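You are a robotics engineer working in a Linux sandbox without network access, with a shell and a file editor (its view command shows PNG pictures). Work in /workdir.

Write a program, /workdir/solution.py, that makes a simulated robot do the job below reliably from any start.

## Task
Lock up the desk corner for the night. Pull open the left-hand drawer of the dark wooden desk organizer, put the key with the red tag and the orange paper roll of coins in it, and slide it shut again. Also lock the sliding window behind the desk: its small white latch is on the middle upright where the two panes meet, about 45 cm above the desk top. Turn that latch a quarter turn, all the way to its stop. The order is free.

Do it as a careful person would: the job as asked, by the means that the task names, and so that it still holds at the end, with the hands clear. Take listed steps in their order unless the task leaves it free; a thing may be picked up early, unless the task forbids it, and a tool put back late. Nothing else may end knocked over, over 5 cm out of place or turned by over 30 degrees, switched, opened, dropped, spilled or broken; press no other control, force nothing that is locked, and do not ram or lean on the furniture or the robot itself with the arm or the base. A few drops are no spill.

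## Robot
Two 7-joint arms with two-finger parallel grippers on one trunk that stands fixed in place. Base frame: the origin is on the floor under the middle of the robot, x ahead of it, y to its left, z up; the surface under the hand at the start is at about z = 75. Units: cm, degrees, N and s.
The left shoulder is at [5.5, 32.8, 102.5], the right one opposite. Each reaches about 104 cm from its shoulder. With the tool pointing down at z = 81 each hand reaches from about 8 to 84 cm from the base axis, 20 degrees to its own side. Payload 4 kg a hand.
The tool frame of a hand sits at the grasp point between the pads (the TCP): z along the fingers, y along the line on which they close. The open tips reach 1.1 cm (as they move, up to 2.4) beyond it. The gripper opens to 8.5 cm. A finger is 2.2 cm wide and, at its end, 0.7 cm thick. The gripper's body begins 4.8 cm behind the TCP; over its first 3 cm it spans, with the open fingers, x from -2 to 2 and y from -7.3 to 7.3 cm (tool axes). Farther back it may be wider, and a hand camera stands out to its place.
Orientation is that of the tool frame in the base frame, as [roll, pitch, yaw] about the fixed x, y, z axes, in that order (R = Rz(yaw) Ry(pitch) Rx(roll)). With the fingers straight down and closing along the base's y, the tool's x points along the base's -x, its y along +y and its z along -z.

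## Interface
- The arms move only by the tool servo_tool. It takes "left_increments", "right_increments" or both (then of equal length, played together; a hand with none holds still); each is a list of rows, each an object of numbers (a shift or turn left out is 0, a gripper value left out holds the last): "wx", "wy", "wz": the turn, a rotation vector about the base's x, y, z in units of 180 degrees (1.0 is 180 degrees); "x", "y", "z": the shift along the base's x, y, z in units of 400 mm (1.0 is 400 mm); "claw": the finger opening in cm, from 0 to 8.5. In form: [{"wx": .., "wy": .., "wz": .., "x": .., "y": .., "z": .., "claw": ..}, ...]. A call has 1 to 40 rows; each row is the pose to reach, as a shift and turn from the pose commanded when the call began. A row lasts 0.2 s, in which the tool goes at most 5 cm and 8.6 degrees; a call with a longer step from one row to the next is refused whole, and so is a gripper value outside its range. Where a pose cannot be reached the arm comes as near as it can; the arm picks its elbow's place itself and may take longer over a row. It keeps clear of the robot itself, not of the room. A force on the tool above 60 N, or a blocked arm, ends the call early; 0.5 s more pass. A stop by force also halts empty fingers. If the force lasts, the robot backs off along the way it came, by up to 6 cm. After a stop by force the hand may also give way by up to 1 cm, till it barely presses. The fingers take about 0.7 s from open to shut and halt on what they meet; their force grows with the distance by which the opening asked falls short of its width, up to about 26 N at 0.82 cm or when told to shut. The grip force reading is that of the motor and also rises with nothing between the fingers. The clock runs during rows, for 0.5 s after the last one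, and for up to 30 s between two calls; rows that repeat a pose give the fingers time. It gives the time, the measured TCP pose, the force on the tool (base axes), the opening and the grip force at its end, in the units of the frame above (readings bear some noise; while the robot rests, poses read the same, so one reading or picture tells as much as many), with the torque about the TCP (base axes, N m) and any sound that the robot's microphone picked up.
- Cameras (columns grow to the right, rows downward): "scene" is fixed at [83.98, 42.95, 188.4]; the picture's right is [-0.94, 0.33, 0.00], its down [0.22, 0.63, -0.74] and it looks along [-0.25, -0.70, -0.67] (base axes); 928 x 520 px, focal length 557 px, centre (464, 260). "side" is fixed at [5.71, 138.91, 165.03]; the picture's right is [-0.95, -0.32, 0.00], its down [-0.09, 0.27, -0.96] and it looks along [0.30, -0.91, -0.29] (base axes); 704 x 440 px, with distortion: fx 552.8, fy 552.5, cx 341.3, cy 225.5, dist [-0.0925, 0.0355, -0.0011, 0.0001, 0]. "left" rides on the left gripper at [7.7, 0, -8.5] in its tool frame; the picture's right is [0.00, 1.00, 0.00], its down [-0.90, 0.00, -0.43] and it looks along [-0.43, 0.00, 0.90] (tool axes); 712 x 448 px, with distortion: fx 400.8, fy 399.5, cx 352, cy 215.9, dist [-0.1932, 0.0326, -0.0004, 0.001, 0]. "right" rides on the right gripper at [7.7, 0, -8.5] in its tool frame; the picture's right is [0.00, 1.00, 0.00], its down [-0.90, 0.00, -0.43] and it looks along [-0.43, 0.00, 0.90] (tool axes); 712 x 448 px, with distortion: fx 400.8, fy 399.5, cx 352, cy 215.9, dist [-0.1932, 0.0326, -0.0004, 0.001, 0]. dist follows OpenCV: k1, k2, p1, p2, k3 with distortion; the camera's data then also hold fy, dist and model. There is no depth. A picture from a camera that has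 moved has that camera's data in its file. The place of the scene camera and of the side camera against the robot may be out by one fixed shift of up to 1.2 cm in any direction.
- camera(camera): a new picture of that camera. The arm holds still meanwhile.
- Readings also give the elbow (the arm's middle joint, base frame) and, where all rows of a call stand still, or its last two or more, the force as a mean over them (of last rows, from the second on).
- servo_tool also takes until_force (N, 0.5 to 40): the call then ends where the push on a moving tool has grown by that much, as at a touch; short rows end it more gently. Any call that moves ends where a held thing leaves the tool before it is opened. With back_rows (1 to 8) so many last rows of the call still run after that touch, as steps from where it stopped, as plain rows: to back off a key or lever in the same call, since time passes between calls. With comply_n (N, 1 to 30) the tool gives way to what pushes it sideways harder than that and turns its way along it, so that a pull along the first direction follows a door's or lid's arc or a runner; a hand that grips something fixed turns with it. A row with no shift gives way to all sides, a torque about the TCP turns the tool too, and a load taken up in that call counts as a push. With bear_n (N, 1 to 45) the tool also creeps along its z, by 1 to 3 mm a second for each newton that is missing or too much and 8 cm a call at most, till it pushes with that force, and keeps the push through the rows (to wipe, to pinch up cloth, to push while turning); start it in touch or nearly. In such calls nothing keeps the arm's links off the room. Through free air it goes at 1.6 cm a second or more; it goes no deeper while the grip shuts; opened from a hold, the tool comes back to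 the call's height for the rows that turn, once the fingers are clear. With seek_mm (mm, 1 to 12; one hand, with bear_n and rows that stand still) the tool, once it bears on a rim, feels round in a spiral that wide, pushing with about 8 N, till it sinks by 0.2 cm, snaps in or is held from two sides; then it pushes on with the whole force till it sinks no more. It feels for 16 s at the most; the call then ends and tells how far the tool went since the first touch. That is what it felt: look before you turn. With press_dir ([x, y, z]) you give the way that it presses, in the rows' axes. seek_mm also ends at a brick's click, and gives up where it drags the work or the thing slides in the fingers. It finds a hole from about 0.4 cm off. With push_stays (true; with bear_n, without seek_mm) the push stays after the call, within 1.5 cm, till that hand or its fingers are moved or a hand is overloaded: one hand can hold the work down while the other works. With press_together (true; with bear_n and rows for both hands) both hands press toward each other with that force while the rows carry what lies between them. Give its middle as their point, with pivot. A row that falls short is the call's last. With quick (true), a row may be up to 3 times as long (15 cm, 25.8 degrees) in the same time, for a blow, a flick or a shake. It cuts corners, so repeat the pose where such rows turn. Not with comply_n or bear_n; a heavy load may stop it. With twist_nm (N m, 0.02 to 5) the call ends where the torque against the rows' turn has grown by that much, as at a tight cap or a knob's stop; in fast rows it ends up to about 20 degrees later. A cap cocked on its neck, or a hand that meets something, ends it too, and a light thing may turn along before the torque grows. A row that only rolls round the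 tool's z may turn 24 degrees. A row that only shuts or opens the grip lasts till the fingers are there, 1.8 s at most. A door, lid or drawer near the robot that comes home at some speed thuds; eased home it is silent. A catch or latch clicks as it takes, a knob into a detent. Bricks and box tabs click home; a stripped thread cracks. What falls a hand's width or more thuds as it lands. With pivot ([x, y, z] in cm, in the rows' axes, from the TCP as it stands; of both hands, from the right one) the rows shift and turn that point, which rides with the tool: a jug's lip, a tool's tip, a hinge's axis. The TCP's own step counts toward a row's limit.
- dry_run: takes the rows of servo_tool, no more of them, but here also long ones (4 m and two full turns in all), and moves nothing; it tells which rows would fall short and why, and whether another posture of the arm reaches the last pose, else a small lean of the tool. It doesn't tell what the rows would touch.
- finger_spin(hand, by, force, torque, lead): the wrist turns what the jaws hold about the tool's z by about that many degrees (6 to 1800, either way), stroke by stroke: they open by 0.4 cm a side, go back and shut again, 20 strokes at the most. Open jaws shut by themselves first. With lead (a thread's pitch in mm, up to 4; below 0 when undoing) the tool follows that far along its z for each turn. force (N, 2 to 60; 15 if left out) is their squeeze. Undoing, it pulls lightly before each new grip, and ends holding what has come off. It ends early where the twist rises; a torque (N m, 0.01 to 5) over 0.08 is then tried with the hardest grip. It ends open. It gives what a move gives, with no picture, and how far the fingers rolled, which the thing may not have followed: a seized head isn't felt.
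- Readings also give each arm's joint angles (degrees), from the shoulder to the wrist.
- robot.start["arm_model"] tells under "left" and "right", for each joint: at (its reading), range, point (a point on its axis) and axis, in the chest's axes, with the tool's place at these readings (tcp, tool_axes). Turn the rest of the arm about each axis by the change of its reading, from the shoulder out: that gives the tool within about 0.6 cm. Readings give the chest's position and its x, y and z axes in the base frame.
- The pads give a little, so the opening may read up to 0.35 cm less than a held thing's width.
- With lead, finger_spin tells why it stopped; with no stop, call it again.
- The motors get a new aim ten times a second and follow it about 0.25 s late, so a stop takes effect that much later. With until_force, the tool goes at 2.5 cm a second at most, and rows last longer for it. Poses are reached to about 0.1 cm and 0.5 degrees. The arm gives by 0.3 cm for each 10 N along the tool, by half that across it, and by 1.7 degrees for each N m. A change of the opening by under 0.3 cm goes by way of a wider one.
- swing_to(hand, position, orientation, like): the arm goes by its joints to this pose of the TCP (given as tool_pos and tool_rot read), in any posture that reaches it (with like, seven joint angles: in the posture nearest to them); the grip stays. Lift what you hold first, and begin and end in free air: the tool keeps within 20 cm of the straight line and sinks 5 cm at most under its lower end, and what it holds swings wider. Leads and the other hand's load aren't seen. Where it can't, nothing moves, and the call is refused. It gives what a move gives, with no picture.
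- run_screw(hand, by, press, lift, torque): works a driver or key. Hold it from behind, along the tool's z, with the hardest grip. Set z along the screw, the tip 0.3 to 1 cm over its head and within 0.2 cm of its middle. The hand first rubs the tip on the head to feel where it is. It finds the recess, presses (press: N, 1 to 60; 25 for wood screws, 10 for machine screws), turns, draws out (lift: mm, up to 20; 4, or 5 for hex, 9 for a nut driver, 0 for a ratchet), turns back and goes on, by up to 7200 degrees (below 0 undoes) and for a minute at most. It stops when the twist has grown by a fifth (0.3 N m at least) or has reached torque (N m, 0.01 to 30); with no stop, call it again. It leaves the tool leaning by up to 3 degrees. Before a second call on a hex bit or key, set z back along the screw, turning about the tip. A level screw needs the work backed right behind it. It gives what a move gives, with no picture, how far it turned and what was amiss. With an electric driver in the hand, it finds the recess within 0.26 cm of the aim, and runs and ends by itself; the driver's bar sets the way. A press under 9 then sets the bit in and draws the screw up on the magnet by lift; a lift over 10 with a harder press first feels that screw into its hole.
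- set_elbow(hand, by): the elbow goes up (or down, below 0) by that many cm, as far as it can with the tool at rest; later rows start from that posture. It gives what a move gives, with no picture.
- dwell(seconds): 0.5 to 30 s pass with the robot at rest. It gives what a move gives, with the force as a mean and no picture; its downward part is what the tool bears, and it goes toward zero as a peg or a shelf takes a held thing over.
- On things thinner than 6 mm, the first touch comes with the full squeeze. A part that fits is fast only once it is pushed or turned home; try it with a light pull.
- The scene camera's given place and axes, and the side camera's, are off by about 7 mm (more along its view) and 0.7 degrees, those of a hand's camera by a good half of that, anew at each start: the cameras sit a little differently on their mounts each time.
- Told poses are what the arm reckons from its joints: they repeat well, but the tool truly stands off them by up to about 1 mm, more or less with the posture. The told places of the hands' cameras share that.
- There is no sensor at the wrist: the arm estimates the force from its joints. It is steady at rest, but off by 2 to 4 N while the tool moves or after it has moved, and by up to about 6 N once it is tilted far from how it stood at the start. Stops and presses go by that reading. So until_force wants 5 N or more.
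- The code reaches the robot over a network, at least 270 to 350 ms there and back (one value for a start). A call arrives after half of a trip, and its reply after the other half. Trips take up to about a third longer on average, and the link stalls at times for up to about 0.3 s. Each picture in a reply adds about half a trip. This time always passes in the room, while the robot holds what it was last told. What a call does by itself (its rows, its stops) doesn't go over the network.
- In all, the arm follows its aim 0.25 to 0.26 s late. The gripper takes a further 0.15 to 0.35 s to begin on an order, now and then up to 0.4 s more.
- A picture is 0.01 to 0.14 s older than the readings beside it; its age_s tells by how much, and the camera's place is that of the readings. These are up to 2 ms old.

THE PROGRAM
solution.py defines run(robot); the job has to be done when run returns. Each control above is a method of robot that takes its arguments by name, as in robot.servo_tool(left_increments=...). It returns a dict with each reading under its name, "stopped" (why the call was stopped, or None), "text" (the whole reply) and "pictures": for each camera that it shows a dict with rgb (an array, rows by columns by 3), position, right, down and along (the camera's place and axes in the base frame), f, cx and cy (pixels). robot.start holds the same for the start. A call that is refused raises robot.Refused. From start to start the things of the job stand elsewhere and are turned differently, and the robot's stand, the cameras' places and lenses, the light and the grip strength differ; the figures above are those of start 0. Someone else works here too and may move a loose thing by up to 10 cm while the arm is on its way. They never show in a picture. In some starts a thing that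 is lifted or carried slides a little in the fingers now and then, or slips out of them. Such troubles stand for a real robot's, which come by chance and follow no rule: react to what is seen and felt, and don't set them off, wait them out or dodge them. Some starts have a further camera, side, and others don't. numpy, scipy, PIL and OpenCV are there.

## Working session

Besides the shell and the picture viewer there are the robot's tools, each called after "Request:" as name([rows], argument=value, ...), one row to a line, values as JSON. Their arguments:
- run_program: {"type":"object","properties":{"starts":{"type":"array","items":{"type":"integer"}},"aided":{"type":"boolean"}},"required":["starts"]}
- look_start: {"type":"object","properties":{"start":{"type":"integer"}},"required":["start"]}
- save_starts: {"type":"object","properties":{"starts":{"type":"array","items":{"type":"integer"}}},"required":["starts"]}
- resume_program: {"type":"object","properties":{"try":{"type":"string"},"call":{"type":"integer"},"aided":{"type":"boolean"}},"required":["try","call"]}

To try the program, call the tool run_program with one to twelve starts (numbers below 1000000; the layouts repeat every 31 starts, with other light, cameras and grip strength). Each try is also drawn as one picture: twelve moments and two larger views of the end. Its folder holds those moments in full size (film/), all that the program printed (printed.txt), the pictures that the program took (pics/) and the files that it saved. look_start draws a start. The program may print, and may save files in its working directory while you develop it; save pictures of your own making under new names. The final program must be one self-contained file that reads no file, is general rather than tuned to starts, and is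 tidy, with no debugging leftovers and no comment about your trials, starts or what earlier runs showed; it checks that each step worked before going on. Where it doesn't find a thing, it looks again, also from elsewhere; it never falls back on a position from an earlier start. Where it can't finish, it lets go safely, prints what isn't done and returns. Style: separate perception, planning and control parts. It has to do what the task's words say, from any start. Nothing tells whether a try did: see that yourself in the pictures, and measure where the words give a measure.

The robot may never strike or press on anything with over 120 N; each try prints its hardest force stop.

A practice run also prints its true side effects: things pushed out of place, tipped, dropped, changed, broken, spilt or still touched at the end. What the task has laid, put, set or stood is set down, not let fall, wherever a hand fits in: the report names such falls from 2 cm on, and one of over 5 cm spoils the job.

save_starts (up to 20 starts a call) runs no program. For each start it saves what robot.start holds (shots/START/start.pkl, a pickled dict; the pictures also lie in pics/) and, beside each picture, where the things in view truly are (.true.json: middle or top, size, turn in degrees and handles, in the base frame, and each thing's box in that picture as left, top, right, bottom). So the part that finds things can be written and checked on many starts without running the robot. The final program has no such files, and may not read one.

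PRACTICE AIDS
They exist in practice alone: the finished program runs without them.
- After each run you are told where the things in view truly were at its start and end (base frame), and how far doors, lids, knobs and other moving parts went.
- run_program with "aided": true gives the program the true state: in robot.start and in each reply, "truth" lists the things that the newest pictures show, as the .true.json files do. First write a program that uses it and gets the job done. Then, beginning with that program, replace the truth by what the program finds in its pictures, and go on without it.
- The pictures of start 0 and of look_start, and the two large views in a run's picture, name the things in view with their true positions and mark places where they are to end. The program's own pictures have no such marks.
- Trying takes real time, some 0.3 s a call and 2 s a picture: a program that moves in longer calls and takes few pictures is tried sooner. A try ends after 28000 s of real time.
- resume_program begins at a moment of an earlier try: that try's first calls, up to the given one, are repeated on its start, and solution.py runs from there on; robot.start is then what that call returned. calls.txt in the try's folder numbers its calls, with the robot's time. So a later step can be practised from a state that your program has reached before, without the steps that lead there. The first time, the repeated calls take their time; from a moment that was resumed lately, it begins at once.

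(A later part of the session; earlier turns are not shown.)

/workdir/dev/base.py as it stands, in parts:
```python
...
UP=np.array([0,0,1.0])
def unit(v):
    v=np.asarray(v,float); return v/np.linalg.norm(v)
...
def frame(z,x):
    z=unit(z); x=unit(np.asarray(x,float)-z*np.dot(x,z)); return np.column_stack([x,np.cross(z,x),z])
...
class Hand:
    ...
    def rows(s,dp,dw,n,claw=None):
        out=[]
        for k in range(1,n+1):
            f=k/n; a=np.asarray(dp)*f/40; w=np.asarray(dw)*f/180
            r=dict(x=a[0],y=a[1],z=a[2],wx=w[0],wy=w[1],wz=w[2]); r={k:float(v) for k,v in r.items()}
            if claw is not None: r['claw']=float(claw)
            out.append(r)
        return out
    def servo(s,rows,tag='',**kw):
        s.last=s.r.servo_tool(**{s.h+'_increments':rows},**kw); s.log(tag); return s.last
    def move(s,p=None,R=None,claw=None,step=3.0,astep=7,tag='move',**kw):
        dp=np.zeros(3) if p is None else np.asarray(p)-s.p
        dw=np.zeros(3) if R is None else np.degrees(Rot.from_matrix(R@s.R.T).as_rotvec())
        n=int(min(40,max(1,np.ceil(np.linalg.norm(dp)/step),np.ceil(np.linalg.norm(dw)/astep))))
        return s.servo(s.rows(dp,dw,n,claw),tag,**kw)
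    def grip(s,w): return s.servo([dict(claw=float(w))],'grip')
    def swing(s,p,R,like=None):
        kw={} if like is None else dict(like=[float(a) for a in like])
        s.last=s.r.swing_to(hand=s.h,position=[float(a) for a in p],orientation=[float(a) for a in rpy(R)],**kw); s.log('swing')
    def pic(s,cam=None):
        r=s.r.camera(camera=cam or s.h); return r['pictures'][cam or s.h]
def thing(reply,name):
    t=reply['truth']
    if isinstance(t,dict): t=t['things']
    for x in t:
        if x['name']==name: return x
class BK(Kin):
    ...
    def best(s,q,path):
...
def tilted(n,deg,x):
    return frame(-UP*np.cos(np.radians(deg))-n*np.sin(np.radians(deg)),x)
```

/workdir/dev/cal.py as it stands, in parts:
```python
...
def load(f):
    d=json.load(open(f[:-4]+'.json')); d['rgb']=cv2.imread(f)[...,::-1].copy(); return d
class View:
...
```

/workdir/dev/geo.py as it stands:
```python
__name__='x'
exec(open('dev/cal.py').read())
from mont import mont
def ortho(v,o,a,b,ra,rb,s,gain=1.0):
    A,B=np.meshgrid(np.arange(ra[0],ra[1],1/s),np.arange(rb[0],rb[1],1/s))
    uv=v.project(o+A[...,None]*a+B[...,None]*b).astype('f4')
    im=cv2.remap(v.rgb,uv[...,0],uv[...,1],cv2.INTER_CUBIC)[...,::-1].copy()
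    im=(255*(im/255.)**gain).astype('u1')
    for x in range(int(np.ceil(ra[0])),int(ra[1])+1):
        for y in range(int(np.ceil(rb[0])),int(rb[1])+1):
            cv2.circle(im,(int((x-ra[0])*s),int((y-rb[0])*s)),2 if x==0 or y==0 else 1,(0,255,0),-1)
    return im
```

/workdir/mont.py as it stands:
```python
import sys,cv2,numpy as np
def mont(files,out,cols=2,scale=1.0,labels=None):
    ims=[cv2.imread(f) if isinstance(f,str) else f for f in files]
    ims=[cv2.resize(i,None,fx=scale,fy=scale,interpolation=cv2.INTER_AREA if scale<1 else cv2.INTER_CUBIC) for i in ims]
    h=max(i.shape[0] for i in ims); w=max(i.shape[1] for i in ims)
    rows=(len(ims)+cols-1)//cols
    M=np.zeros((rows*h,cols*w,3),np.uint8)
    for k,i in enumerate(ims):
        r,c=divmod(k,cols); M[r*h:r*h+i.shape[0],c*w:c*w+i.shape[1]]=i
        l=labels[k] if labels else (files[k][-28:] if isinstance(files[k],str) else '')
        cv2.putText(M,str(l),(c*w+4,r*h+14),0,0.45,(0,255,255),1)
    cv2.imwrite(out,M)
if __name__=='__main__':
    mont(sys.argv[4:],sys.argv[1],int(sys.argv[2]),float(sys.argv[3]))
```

View /workdir/tmp/a.png

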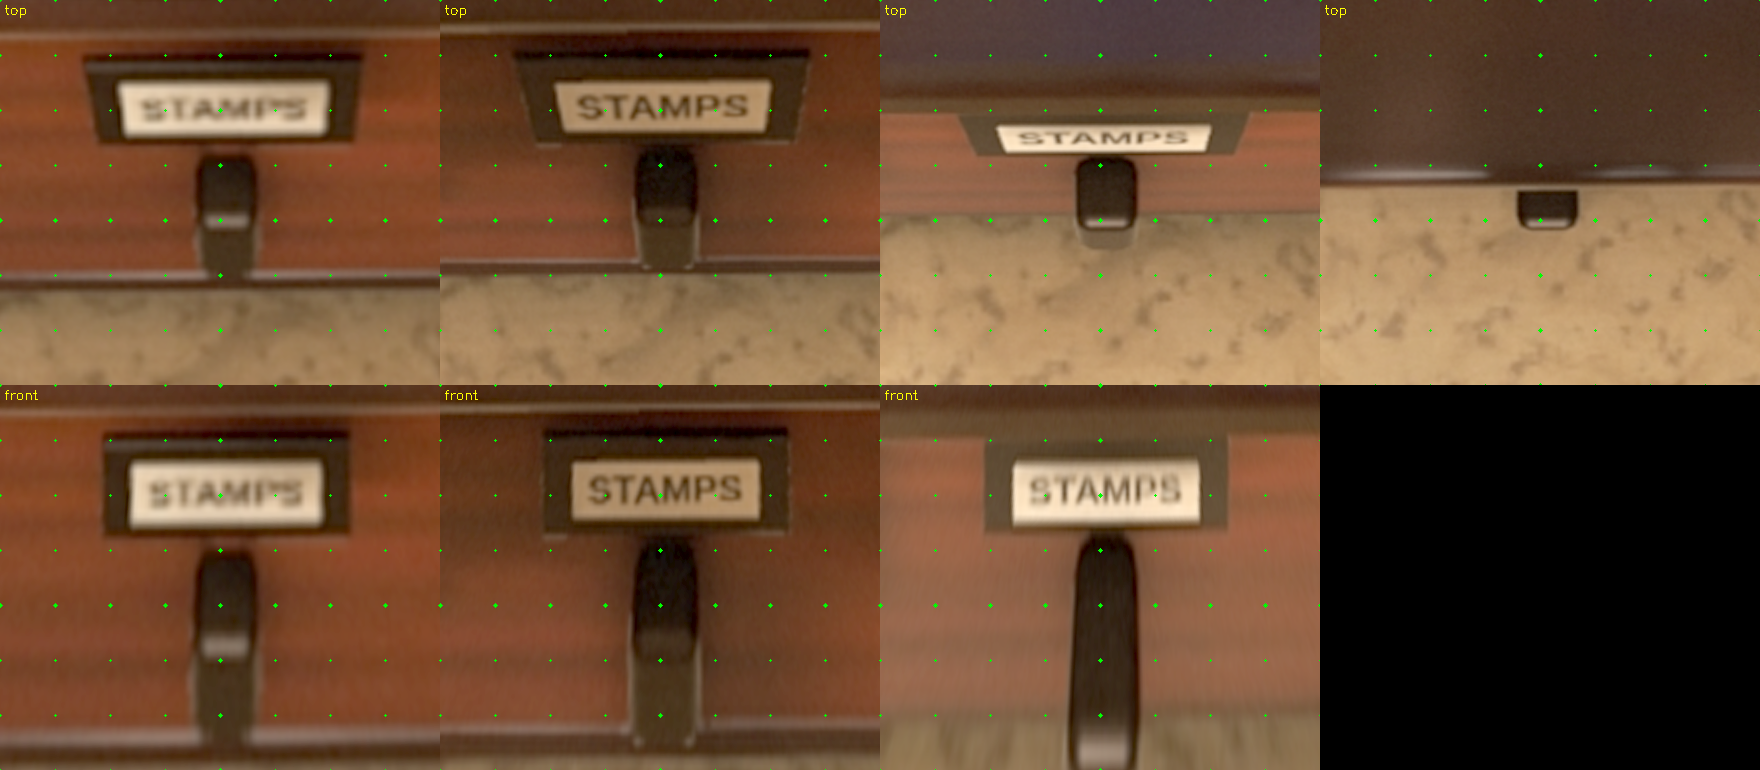

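View /workdir/tmp/b.png

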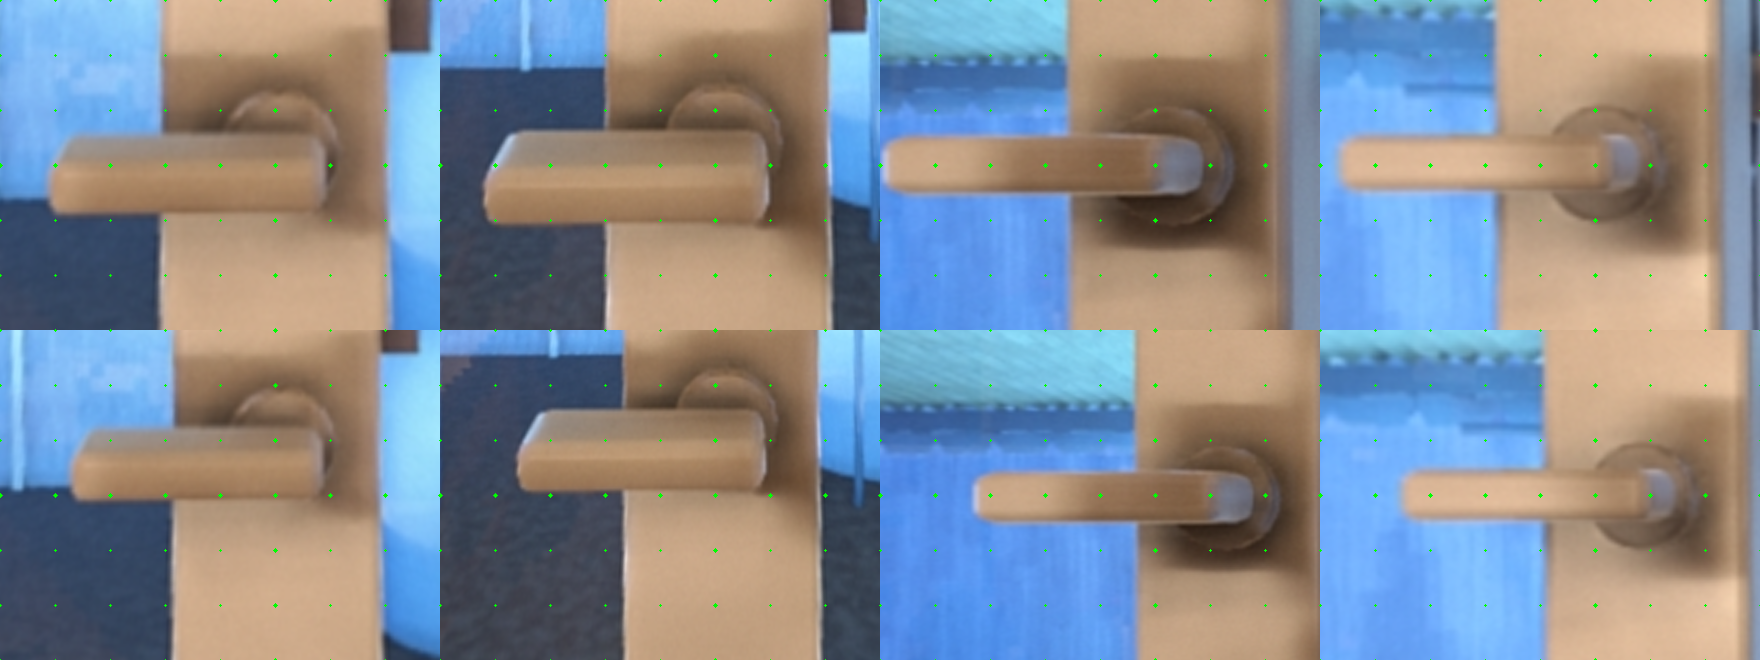

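```bash
cd /workdir; cat > dev/e3.py <<'E'
def ext(w): return 2.4-0.93*(5.7-np.sqrt(5.7**2-(w/2-0.5)**2))
def run(robot):
    H=Hand(robot); K=BK(robot.start,'right')
    d=thing(robot.start,'stamp drawer'); n=unit(d['axis']); kn=np.array(d['handles'][0]); left=np.cross(n,UP)
    kn=kn-left*0.08
    L=thing(robot.start,'window latch'); ax=unit(L['axis']); pv=np.array(L['pivot'])
    R=tilted(n,20,-n)
    corner=kn-n*0.85-UP*0.5
    g=corner-R[:,0]*1.1-R[:,2]*2.4
    path=[(kn+n*3+UP*25,R),(g+n*2+UP*3,R),(g,R),(g+n*11,R),(kn+n*12+UP*20,R),(kn+n*5+UP*20,tilted(n,0,-n))]
    q=K.best(H.q,path)
    H.swing(*path[0],like=q)
    H.move(*path[1],claw=3); H.move(g+n*1.5,R); H.pic()
    H.servo([{}]*3,'rest')
    H.move(g-n*0.8,step=0.15,until_force=6); print(H.last['text']); print('touch',(H.p-g)@n); H.pic()
    H.servo([{}]*3,'rest')
    H.servo(H.rows(n*0.25,np.zeros(3),1),'back'); print('now',(H.p-g)@n)
    H.grip(0); H.pic()
    for k in range(5):
        H.servo(H.rows(n*2,np.zeros(3),4),'pull'); print(thing(H.last,'stamp drawer'))
    H.servo(H.rows(n*1.5,np.zeros(3),8),'pull',until_force=8); print(H.last['text'],(H.p-g)@n)
    H.pic(); H.grip(3)
    H.move(H.p+n*1+UP*4)
    H.move(*path[4],claw=8.5); H.pic(); H.move(*path[5]); H.pic()
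    H.move(kn+n*12+UP*14,tilted(n,30,-n)); H.pic(); H.pic('scene'); H.pic('side')
    H.move(kn+n*3+UP*32,tilted(n,30,-n))
    side=np.cross(ax,UP); R=frame(ax,side)
    g=pv+ax*0.4-ax*2.4-side*0.5
    path=[(pv-ax*25,R),(g-ax*4,R),(g,R),(g,frame(ax,UP))]
    q=K.best(H.q,path)
    H.swing(*path[0],like=q); H.pic()
    H.move(*path[1],claw=3); H.move(*path[1]); H.pic(); H.move(g,step=0.5,until_force=8); H.servo([{}]*3,'rest'); H.grip(0); H.pic()
    for k in range(7):
        H.servo(H.rows(np.zeros(3),-ax*14,4),'turn',pivot=[float(a) for a in H.R[:,0]*0.5]); print(H.last['text'].split('right_elbow')[1][:400])
        H.pic(); print(thing(H.r.camera(camera='right'),'window latch'))
    H.grip(3); H.move(H.p-ax*10,claw=8.5); H.pic()
E
cat dev/base.py dev/e3.py > solution.py
```

```text
(no output)
```

Request:
run_program(starts=[0], aided=true)

```text
start 0: the program ran to its end; ended at 90 s after 62 calls; force stops 0; side effects: none; picture: runs/004_start0/film.png
truly, at the start (base frame, cm): stamp drawer middle [67.5, -21.1, 78.2], slid to 0.0 (shut 0.0, open 11.0); ignition key middle [75.0, -15.5, 84.4], turned -45.0 degrees; coin roll middle [62.9, -23.9, 85.2], turned -155.0 degrees; window latch middle [86.4, -77.6, 121.9], turned to 90.0 degrees (shut 0.0, open 90.0); glasses case lid middle [48.1, -37.8, 87.0], turned to -0.0 degrees (shut 0.0, open 100.0); glasses case middle [48.1, -37.8, 85.0], turned -133.0 degrees; knitted hat middle [53.8, -54.0, 87.6]; clip drawer middle [45.7, -41.8, 78.2], slid to 0.0 (shut 0.0, open 11.0); desk organizer middle [58.8, -33.8, 79.8], turned -137.0 degrees; pencil middle [39.6, -64.4, 85.3], turned -128.0 degrees; pen middle [37.0, -66.3, 84.9], turned -152.0 degrees; pen middle [38.1, -67.3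, 85.0], turned -91.0 degrees; pencil cup middle [38.4, -65.5, 82.9], turned -135.0 degrees
truly, at the end (base frame, cm): stamp drawer middle [59.9, -13.2, 78.2], slid to 11.0 (shut 0.0, open 11.0); ignition key middle [75.0, -15.5, 84.4], turned -45.0 degrees; stamp drawer top [61.9, -15.3, 76.6], turned -136.0 degrees; coin roll middle [63.1, -24.3, 85.2], turned -155.0 degrees; window latch middle [85.6, -78.4, 121.0], turned to -0.0 degrees (shut 0.0, open 90.0); berry box rear flap middle [94.5, -46.7, 107.6], turned to -0.0 degrees (shut -88.0, open 175.0); tall carton wall-side flap middle [50.7, -76.6, 101.0], turned to 2.0 degrees (shut -88.0, open 175.0); floppy disk middle [61.6, -76.8, 91.4], turned -141.0 degrees; tied cable bundle middle [83.6, -43.5, 98.9], turned -83.0 degrees; diskette stand middle [61.7, -76.9, 89.5], turned -141.0 degrees; tall carton rear flap middle [50.6, -87.4, 101.0], turned to 3.0 degrees (shut -88.0, open 175.0); sliding window middle [105.9, -61.0, 143.9], slid to -0.0 (shut 0.0, open 45.0); berry box middle [87.7, -39.6, 97.8], turned -136.0 degrees; mint tin middle [71.4, -84.9, 83.7], turned -135.0 degrees; knitted hat middle [53.8, -54.0, 87.6]; card box middle [62.8, -77.6, 80.5], turned -135.0 degrees
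truly, parts that move: stamp drawer slides from 0 (shut) to 110 (open) mm: 0 at the start, 0 to 110 on the way, 110 at the end; window latch turns from 0 (shut) to 90 (open) degrees: 90 at the start, -0 to 90 on the way, -0 at the end; glasses case lid turns from 0 (shut) to 100 (open) degrees: -0 at the start, -0 to -0 on the way, -0 at the end; clip drawer slides from 0 (shut) to 110 (open) mm: 0 at the start, 0 to 0 on the way, 0 at the end; berry box wall-side flap turns from -88 (shut) to 175 (open) degrees: 22 at the start, 22 to 22 on the way, 22 at the end; writing board slides from 0 (shut) to 300 (open) mm: 0 at the start, 0 to 0 on the way, 0 at the end; tall carton wall-side flap turns from -88 (shut) to 175 (open) degrees: 2 at the start, 2 to 2 on the way, 2 at the end; berry box rear flap turns from -88 (shut) to 175 (open) degrees: -0 at the start, -0 to -0 on the way, -0 at the end
, 0.0, 102.47]
chest axes: [[1.0, 0.0, 0.0], [0.0, 1.0, 0.0], [0.0, 0.0, 1.0]]
{'name': 'window latch', 'centre': [86.0, -77.9, 121.1], 'handles': [[85.7, -76.8, 120.3]], 'moves': 'turns', 'axis': [0.71, -0.71, 0.0], 'pivot': [85.3, -78.0, 122.0], 'now': 33.8, 'shut_open': [0.0, 90.0]}
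turn t 79.5 p [84.01, -76.47, 121.58] r [-90.6, -70.0, -134.5] F [1.2, 0.4, 2.3] T [1.04, 0.54, 0.06] w 1.01 25.7 q [-34.2, 49.6, -29.9, 61.6, -47.8, -40.7, 45.5] el [31.99, -51.41, 129.98] stop None {}
: [31.99, -51.41, 129.98]
right joints allow a turn about the tool's z of: [310.0, -360.0]
chest position: [-0.02, 0.0, 102.47]
chest axes: [[1.0, 0.0, 0.0], [0.0, 1.0, 0.0], [0.0, 0.0, 1.0]]
{'name': 'window latch', 'centre': [85.8, -78.1, 121.0], 'handles': [[85.4, -77.1, 120.1]], 'moves': 'turns', 'axis': [0.71, -0.71, 0.0], 'pivot': [85.3, -78.0, 122.0], 'now': 20.1, 'shut_open': [0.0, 90.0]}
turn t 82.2 p [83.9, -76.56, 121.54] r [-91.7, -84.2, -133.5] F [-0.9, 1.2, 1.3] T [0.58, 0.09, 0.13] w 1.01 25.4 q [-32.4, 48.7, -25.1, 61.9, -49.0, -39.0, 57.1] el [32.19, -50.29, 130.51] stop None {}
: [32.19, -50.29, 130.51]
right joints allow a turn about the tool's z of: [320.0, -360.0]
chest position: [-0.02, 0.0, 102.47]
chest axes: [[1.0, 0.0, 0.0], [0.0, 1.0, 0.0], [0.0, 0.0, 1.0]]
{'name': 'window latch', 'centre': [85.7, -78.3, 121.0], 'handles': [[85.1, -77.4, 120.0]], 'moves': 'turns', 'axis': [0.71, -0.71, 0.0], 'pivot': [85.3, -78.0, 122.0], 'now': 6.0, 'shut_open': [0.0, 90.0]}
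turn t 85.2 p [83.87, -76.6, 121.52] r [92.2, -83.2, 42.6] F [1.0, 0.4, 0.7] T [1.29, -0.19, 0.05] w 1.3 26.1 q [-30.6, 48.0, -20.9, 62.0, -50.4, -37.5, 67.8] el [32.5, -49.3, 130.8] stop None {}
: [32.5, -49.3, 130.8]
right joints allow a turn about the tool's z of: [340.0, -360.0]
chest position: [-0.02, -0.01, 102.47]
chest axes: [[1.0, 0.0, 0.0], [0.0, 1.0, 0.0001], [0.0, -0.0001, 1.0]]
heard: click
{'name': 'window latch', 'centre': [85.6, -78.4, 121.0], 'handles': [[84.9, -77.6, 120.0]], 'moves': 'turns', 'axis': [0.71, -0.71, 0.0], 'pivot': [85.3, -78.0, 122.0], 'now': -0.0, 'shut_open': [0.0, 90.0]}
grip t 87.7 p [83.87, -76.59, 121.53] r [90.9, -81.7, 43.8] F [0.9, 1.4, 1.0] T [0.67, 0.2, 0.05] w 3.02 0.0 q [-30.4, 47.9, -20.4, 62.0, -50.2, -37.5, 68.9] el [32.49, -49.19, 130.81] stop None {}
move t 89.4 p [76.73, -69.6, 121.59] r [90.0, -81.8, 45.0] F [0.4, 0.7, 1.4] T [0.62, 0.06, 0.24] w 8.5 0.1 q [-30.8, 36.7, -23.3, 84.9, -45.5, -48.2, 58.6] el [27.11, -46.3, 136.4] stop None {}
```

```bash
cd /workdir; grep -v -E "^(left_|chest|clock|right_|: \[|right joints)" runs/004_start0/printed.txt | cut -c1-230 | sed "s/'handles.*'now'/now/"; F=($(ls runs/004_start0/pics/*_right.png)); python3 mont.py tmp/a.png 2 1.2 ${F[@]:2:6} $(ls runs/004_start0/pics/*_s[ci]*.png | tail -2)
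```

```text
best [-129.  -41. -127.   63.  -16.   77.  -54.] 31.378960095227853 125.48712793232762 203
swing t 5.9 p [60.87, -14.25, 103.9] r [-180.0, -19.9, -46.6] F [1.7, -1.2, 1.1] T [0.19, 0.16, 0.09] w 8.53 0.0 q [-127.2, -42.7, -121.9, 63.4, -19.7, 77.9, -51.6] el [22.31, -9.1, 133.09] stop None {}
move t 8.2 p [60.92, -14.34, 83.23] r [-180.0, -19.9, -46.7] F [-0.8, -0.6, 0.3] T [0.14, -0.16, 0.23] w 2.99 0.0 q [-126.8, -55.1, -128.3, 82.2, -28.6, 50.7, -49.8] el [25.6, -4.18, 126.21] stop None {}
move t 9.2 p [61.26, -14.64, 80.39] r [-180.0, -20.1, -46.7] F [0.8, -1.6, 1.6] T [0.44, 0.23, 0.03] w 2.99 0.0 q [-127.5, -57.7, -129.4, 83.0, -30.6, 47.6, -48.9] el [26.61, -3.6, 124.6] stop None {}
rest t 11.2 p [61.19, -14.62, 80.33] r [179.9, -20.2, -46.6] F [1.4, -0.1, 0.8] T [0.22, 0.28, 0.03] w 2.99 0.0 q [-127.4, -57.7, -129.3, 83.1, -30.5, 47.5, -48.9] el [26.51, -3.59, 124.52] stop None {}
move t 15.4 p [62.46, -15.93, 80.28] r [179.8, -19.9, -46.4] F [-1.2, 0.9, -0.3] T [0.03, 0.03, 0.07] w 2.99 0.1 q [-130.3, -57.7, -130.7, 81.8, -29.8, 47.4, -47.7] el [28.02, -4.61, 124.59] stop stopped in row 16 (right hand): th
stopped in row 16 (right hand): the force on the tool changed by as much as was asked; the commanded pose now lies on the row's line, as far along as the tool got
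touch -0.2920092992303431
rest t 17.4 p [62.46, -15.93, 80.27] r [179.8, -20.0, -46.4] F [-0.7, 0.4, 0.4] T [0.08, 0.0, 0.12] w 2.99 0.1 q [-129.7, -58.2, -129.3, 81.8, -31.4, 47.8, -46.7] el [27.78, -4.32, 124.21] stop None {}
back t 18.4 p [62.3, -15.78, 80.28] r [179.8, -20.0, -46.4] F [0.2, -0.5, 0.0] T [0.25, -0.06, 0.09] w 2.99 0.0 q [-129.4, -58.2, -129.2, 82.0, -31.4, 47.8, -46.9] el [27.6, -4.1, 124.2] stop None {}
now -0.0730922194724726
grip t 19.9 p [62.35, -15.68, 80.32] r [180.0, -20.3, -46.5] F [1.2, 0.4, 0.6] T [0.2, -0.03, 0.05] w 1.19 25.7 q [-129.1, -58.3, -129.1, 82.0, -31.4, 47.6, -47.1] el [27.48, -4.01, 124.21] stop None {}
pull t 22.1 p [61.04, -14.28, 80.34] r [-179.9, -20.3, -46.5] F [3.7, 0.0, -0.3] T [0.49, 0.08, -0.04] w 1.19 26.0 q [-126.6, -58.1, -128.4, 83.3, -31.6, 47.5, -48.4] el [26.18, -3.18, 124.29] stop None {}
{'name': 'stamp drawer', 'centre': [66.2, -19.8, 78.2], now: 1.9, 'shut_open': [0.0, 11.0]}
pull t 23.8 p [59.63, -12.78, 80.31] r [-179.9, -20.3, -46.5] F [4.1, 1.3, 0.9] T [0.38, 0.02, -0.01] w 1.19 25.8 q [-123.9, -57.9, -127.7, 84.5, -31.8, 47.7, -50.0] el [24.7, -2.29, 124.38] stop None {}
{'name': 'stamp drawer', 'centre': [64.8, -18.3, 78.2], now: 3.96, 'shut_open': [0.0, 11.0]}
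pull t 25.4 p [58.24, -11.34, 80.32] r [-179.9, -20.3, -46.5] F [5.0, -0.1, 0.8] T [0.64, 0.09, 0.09] w 1.19 25.6 q [-121.3, -57.9, -127.1, 85.4, -32.0, 48.0, -51.5] el [23.33, -1.49, 124.41] stop None {}
{'name': 'stamp drawer', 'centre': [63.4, -16.8, 78.2], now: 5.94, 'shut_open': [0.0, 11.0]}
pull t 27.1 p [56.88, -9.9, 80.3] r [-179.9, -20.4, -46.5] F [3.7, 1.1, 0.9] T [0.44, -0.16, 0.05] w 1.19 25.7 q [-119.1, -57.4, -127.4, 86.1, -30.9, 48.0, -54.1] el [21.99, -1.0, 124.7] stop None {}
{'name': 'stamp drawer', 'centre': [62.0, -15.4, 78.2], now: 7.93, 'shut_open': [0.0, 11.0]}
pull t 28.8 p [55.55, -8.49, 80.31] r [-179.9, -20.4, -46.5] F [5.8, -0.1, -0.2] T [0.37, 0.19, 0.2] w 1.19 25.6 q [-116.6, -57.5, -126.8, 86.7, -31.1, 48.5, -55.7] el [20.59, -0.31, 124.59] stop None {}
{'name': 'stamp drawer', 'centre': [60.7, -14.0, 78.2], now: 9.89, 'shut_open': [0.0, 11.0]}
pull t 31.2 p [54.77, -7.67, 80.31] r [-179.9, -20.5, -46.5] F [9.0, -3.4, -0.8] T [0.54, 0.0, 0.18] w 1.19 25.8 q [-115.1, -57.6, -126.3, 86.9, -31.2, 48.9, -56.8] el [19.81, 0.11, 124.62] stop None {}
grip t 33.7 p [54.76, -7.67, 80.31] r [-179.9, -20.5, -46.5] F [0.7, -1.9, -0.6] T [0.49, -0.06, 0.11] w 2.95 0.1 q [-115.1, -57.7, -126.3, 86.9, -31.2, 48.9, -56.7] el [19.82, 0.1, 124.49] stop None {}
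move t 34.9 p [53.66, -6.73, 84.32] r [-180.0, -20.1, -46.5] F [1.2, 0.4, 0.3] T [0.12, 0.15, 0.07] w 2.95 0.1 q [-112.5, -54.5, -123.3, 85.7, -29.4, 54.1, -57.9] el [17.8, -0.5, 126.51] stop None {}
move t 37.3 p [54.79, -7.67, 98.84] r [-179.8, -20.1, -46.5] F [-0.1, -0.1, -0.6] T [0.11, 0.03, 0.04] w 8.53 0.0 q [-113.5, -44.6, -118.1, 73.7, -21.6, 71.8, -58.3] el [16.61, -4.9, 132.01] stop None {}
move t 40.0 p [59.53, -12.73, 99.06] r [179.7, -0.2, -46.7] F [0.5, 0.6, -0.5] T [-0.12, -0.07, -0.11] w 8.53 0.1 q [-139.5, -45.8, -128.5, 59.8, -33.8, 88.1, -44.6] el [28.2, -11.98, 131.41] stop None {}
move t 43.2 p [54.74, -7.82, 92.79] r [-179.7, -29.8, -46.9] F [1.0, 0.2, 1.9] T [0.2, 0.29, 0.05] w 8.53 0.0 q [-106.1, -52.2, -114.9, 82.1, -20.6, 59.5, -63.3] el [13.89, -0.31, 127.81] stop None {}
move t 47.1 p [60.81, -14.27, 110.9] r [179.7, -29.9, -46.4] F [-0.2, 0.6, -1.4] T [0.0, -0.07, 0.04] w 8.53 0.0 q [-120.4, -42.9, -112.5, 58.1, -15.5, 81.6, -53.1] el [19.5, -7.2, 132.89] stop None {}
best [-49.  36. -63. 106. -45. -75. -30.] 39.45435393623876 126.12827255201756 336
swing t 56.1 p [67.68, -60.33, 121.94] r [-89.9, 0.0, -134.9] F [1.0, 1.2, 2.5] T [0.71, 0.19, 0.14] w 8.53 0.1 q [-47.0, 34.4, -58.5, 105.7, -45.5, -73.1, -32.1] el [21.31, -50.6, 137.49] stop None {}
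move t 58.9 p [81.34, -73.41, 122.08] r [-89.9, 0.1, -135.2] F [0.3, 2.9, 1.3] T [0.53, 0.14, -0.05] w 2.95 0.1 q [-43.0, 51.2, -52.1, 70.5, -40.0, -53.7, -17.6] el [29.19, -55.7, 129.21] stop None {}
move t 60.0 p [81.47, -73.4, 121.95] r [-90.3, -0.1, -134.7] F [-1.1, 0.5, 0.8] T [0.49, 0.05, 0.32] w 2.95 0.0 q [-43.1, 51.2, -52.1, 70.4, -40.3, -52.9, -17.2] el [29.2, -55.8, 129.21] stop None {}
move t 63.1 p [84.25, -76.18, 122.02] r [-90.3, -0.1, -134.8] F [0.1, 0.7, 0.3] T [0.44, 0.03, 0.27] w 2.95 0.2 q [-41.0, 54.9, -50.6, 60.6, -41.4, -47.6, -13.0] el [31.31, -55.99, 127.1] stop None {}
rest t 64.6 p [84.23, -76.23, 122.02] r [-90.3, -0.1, -134.8] F [0.1, 0.4, -0.1] T [0.46, 0.03, 0.25] w 2.95 0.0 q [-41.0, 54.9, -50.6, 60.5, -41.4, -47.5, -13.0] el [31.31, -55.99, 127.1] stop None {}
grip t 66.2 p [84.24, -76.25, 122.1] r [-90.1, -0.1, -134.8] F [0.6, -0.1, 1.1] T [0.4, -0.07, 0.29] w 1.01 25.9 q [-41.0, 54.9, -50.6, 60.5, -41.3, -47.5, -13.1] el [31.31, -55.99, 127.1] stop None {}
turn t 68.4 p [84.21, -76.25, 121.96] r [-90.1, -14.0, -134.8] F [0.2, 1.0, 3.7] T [0.67, 0.29, 0.09] w 1.01 25.7 q [-39.7, 53.6, -45.9, 60.8, -42.7, -46.0, -2.0] el [31.41, -55.02, 127.8] stop None {}
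{'name': 'window latch', 'centre': [86.3, -77.6, 121.7], now: 76.1, 'shut_open': [0.0, 90.0]}
turn t 71.2 p [84.19, -76.29, 121.84] r [-90.2, -28.2, -134.8] F [0.7, -0.2, 3.5] T [0.43, 0.01, 0.35] w 1.01 25.8 q [-38.5, 52.6, -42.2, 60.9, -44.0, -44.8, 10.3] el [31.51, -54.21, 128.4] stop None {}
{'name': 'window latch', 'centre': [86.3, -77.7, 121.4], now: 61.9, 'shut_open': [0.0, 90.0]}
turn t 74.0 p [84.14, -76.32, 121.73] r [-90.2, -42.0, -134.8] F [1.1, 1.5, 2.5] T [0.63, 0.24, -0.18] w 1.01 25.9 q [-37.0, 51.4, -37.6, 61.2, -45.5, -43.2, 21.6] el [31.69, -53.2, 129.1] stop None {}
{'name': 'window latch', 'centre': [86.1, -77.8, 121.2], now: 48.1, 'shut_open': [0.0, 90.0]}
turn t 76.7 p [84.06, -76.41, 121.64] r [-90.4, -56.3, -134.7] F [1.5, 1.0, 2.1] T [0.85, 0.4, 0.03] w 1.01 26.2 q [-35.8, 50.6, -34.3, 61.4, -46.7, -42.1, 34.2] el [31.8, -52.41, 129.51] stop None {}
{'name': 'window latch', 'centre': [86.0, -77.9, 121.1], now: 33.8, 'shut_open': [0.0, 90.0]}
turn t 79.5 p [84.01, -76.47, 121.58] r [-90.6, -70.0, -134.5] F [1.2, 0.4, 2.3] T [1.04, 0.54, 0.06] w 1.01 25.7 q [-34.2, 49.6, -29.9, 61.6, -47.8, -40.7, 45.5] el [31.99, -51.41, 129.98] stop None {}
{'name': 'window latch', 'centre': [85.8, -78.1, 121.0], now: 20.1, 'shut_open': [0.0, 90.0]}
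turn t 82.2 p [83.9, -76.56, 121.54] r [-91.7, -84.2, -133.5] F [-0.9, 1.2, 1.3] T [0.58, 0.09, 0.13] w 1.01 25.4 q [-32.4, 48.7, -25.1, 61.9, -49.0, -39.0, 57.1] el [32.19, -50.29, 130.51] stop None {}
{'name': 'window latch', 'centre': [85.7, -78.3, 121.0], now: 6.0, 'shut_open': [0.0, 90.0]}
turn t 85.2 p [83.87, -76.6, 121.52] r [92.2, -83.2, 42.6] F [1.0, 0.4, 0.7] T [1.29, -0.19, 0.05] w 1.3 26.1 q [-30.6, 48.0, -20.9, 62.0, -50.4, -37.5, 67.8] el [32.5, -49.3, 130.8] stop None {}
heard: click
{'name': 'window latch', 'centre': [85.6, -78.4, 121.0], now: -0.0, 'shut_open': [0.0, 90.0]}
grip t 87.7 p [83.87, -76.59, 121.53] r [90.9, -81.7, 43.8] F [0.9, 1.4, 1.0] T [0.67, 0.2, 0.05] w 3.02 0.0 q [-30.4, 47.9, -20.4, 62.0, -50.2, -37.5, 68.9] el [32.49, -49.19, 130.81] stop None {}
move t 89.4 p [76.73, -69.6, 121.59] r [90.0, -81.8, 45.0] F [0.4, 0.7, 1.4] T [0.62, 0.06, 0.24] w 8.5 0.1 q [-30.8, 36.7, -23.3, 84.9, -45.5, -48.2, 58.6] el [27.11, -46.3, 136.4] stop None {}
```

View /workdir/tmp/a.png

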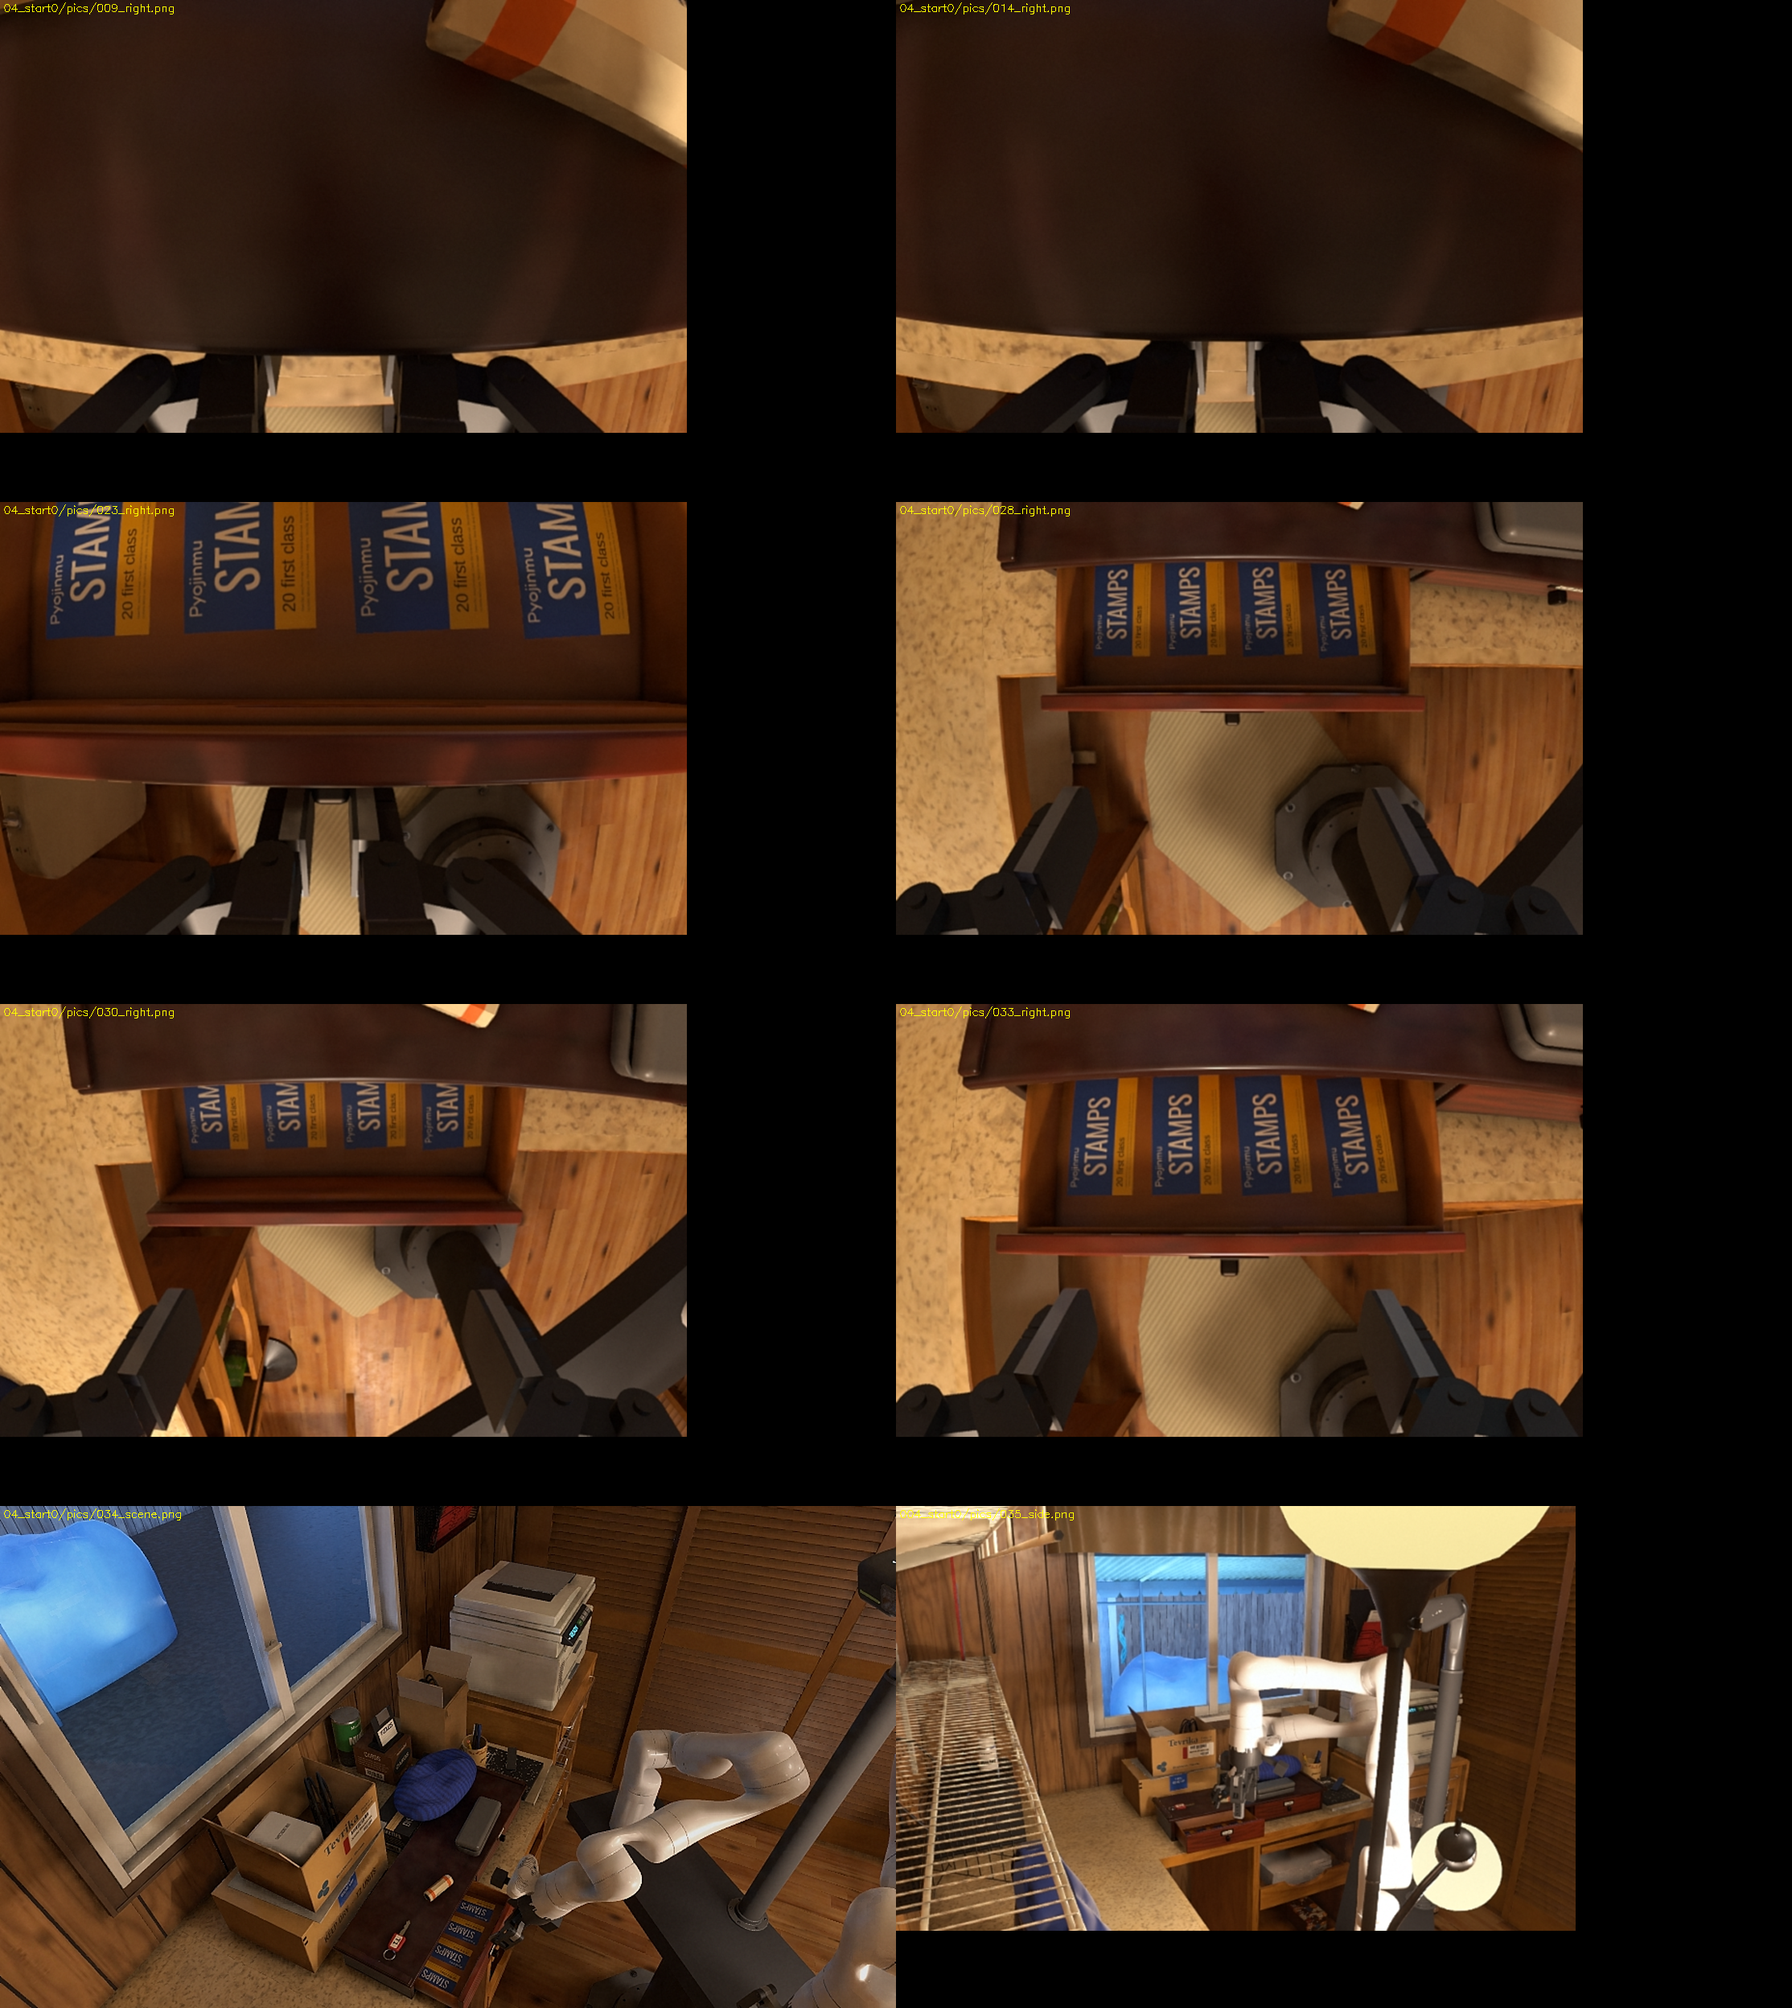

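```bash
cd /workdir; cat > dev/g2.py <<'E'
import sys; sys.path.insert(0,'.')
exec(open('dev/geo.py').read())
fix=np.array([.36,-.35,.23,.12,.22,-.13])
fs=sorted(glob.glob('runs/004_start0/pics/*right.png'))[1:8]; print(fs)
V=[View(load(f),fix) for f in fs]
kn=np.array([63.0,-16.4,0]); n=unit([-.69,.73,0]); r=np.cross(UP,n)
ims=[]
for z in (76.6,82.0):
  for k in (4,5,6):
    ims.append(ortho(V[k],kn+UP*z,r,n,(-16,16),(-4,13),27,0.6))
mont([ims[i] for i in (0,3,1,4,2,5)],'tmp/a.png',2,1,['76.6','82']*3)
ims=[ortho(V[k],kn+UP*85.2,r,n,(-2,12),(-10,0),40,0.7) for k in (0,1,2,4,5,6)]
mont(ims,'tmp/b.png',3,1)
E
python3 dev/g2.py
cat > dev/e4.py <<'E'
def run(robot):
    H=Hand(robot); K=BK(robot.start,'right'); Lh=Hand(robot,'left')
    print(thing(robot.start,'coin roll'))
    Y=np.array([0,1.,0]); X=np.array([1.,0,0])
    Lh.move(Lh.p+np.array([0,-10,12.]))
    c=np.array([47,27,97.])
    path=[(c,frame(Y,UP)),(c,frame(Y,X))]
    q=K.best(H.q,path)
    H.swing(*path[0],like=q); Lh.pic()
    for w in (4.5,2.5,0): H.grip(w); Lh.pic()
    H.move(*path[1]); Lh.pic()
E
cat dev/base.py dev/e4.py > solution.py
```

```text
['runs/004_start0/pics/005_right.png', 'runs/004_start0/pics/009_right.png', 'runs/004_start0/pics/014_right.png', 'runs/004_start0/pics/023_right.png', 'runs/004_start0/pics/028_right.png', 'runs/004_start0/pics/030_right.png', 'runs/004_start0/pics/033_right.png']
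```

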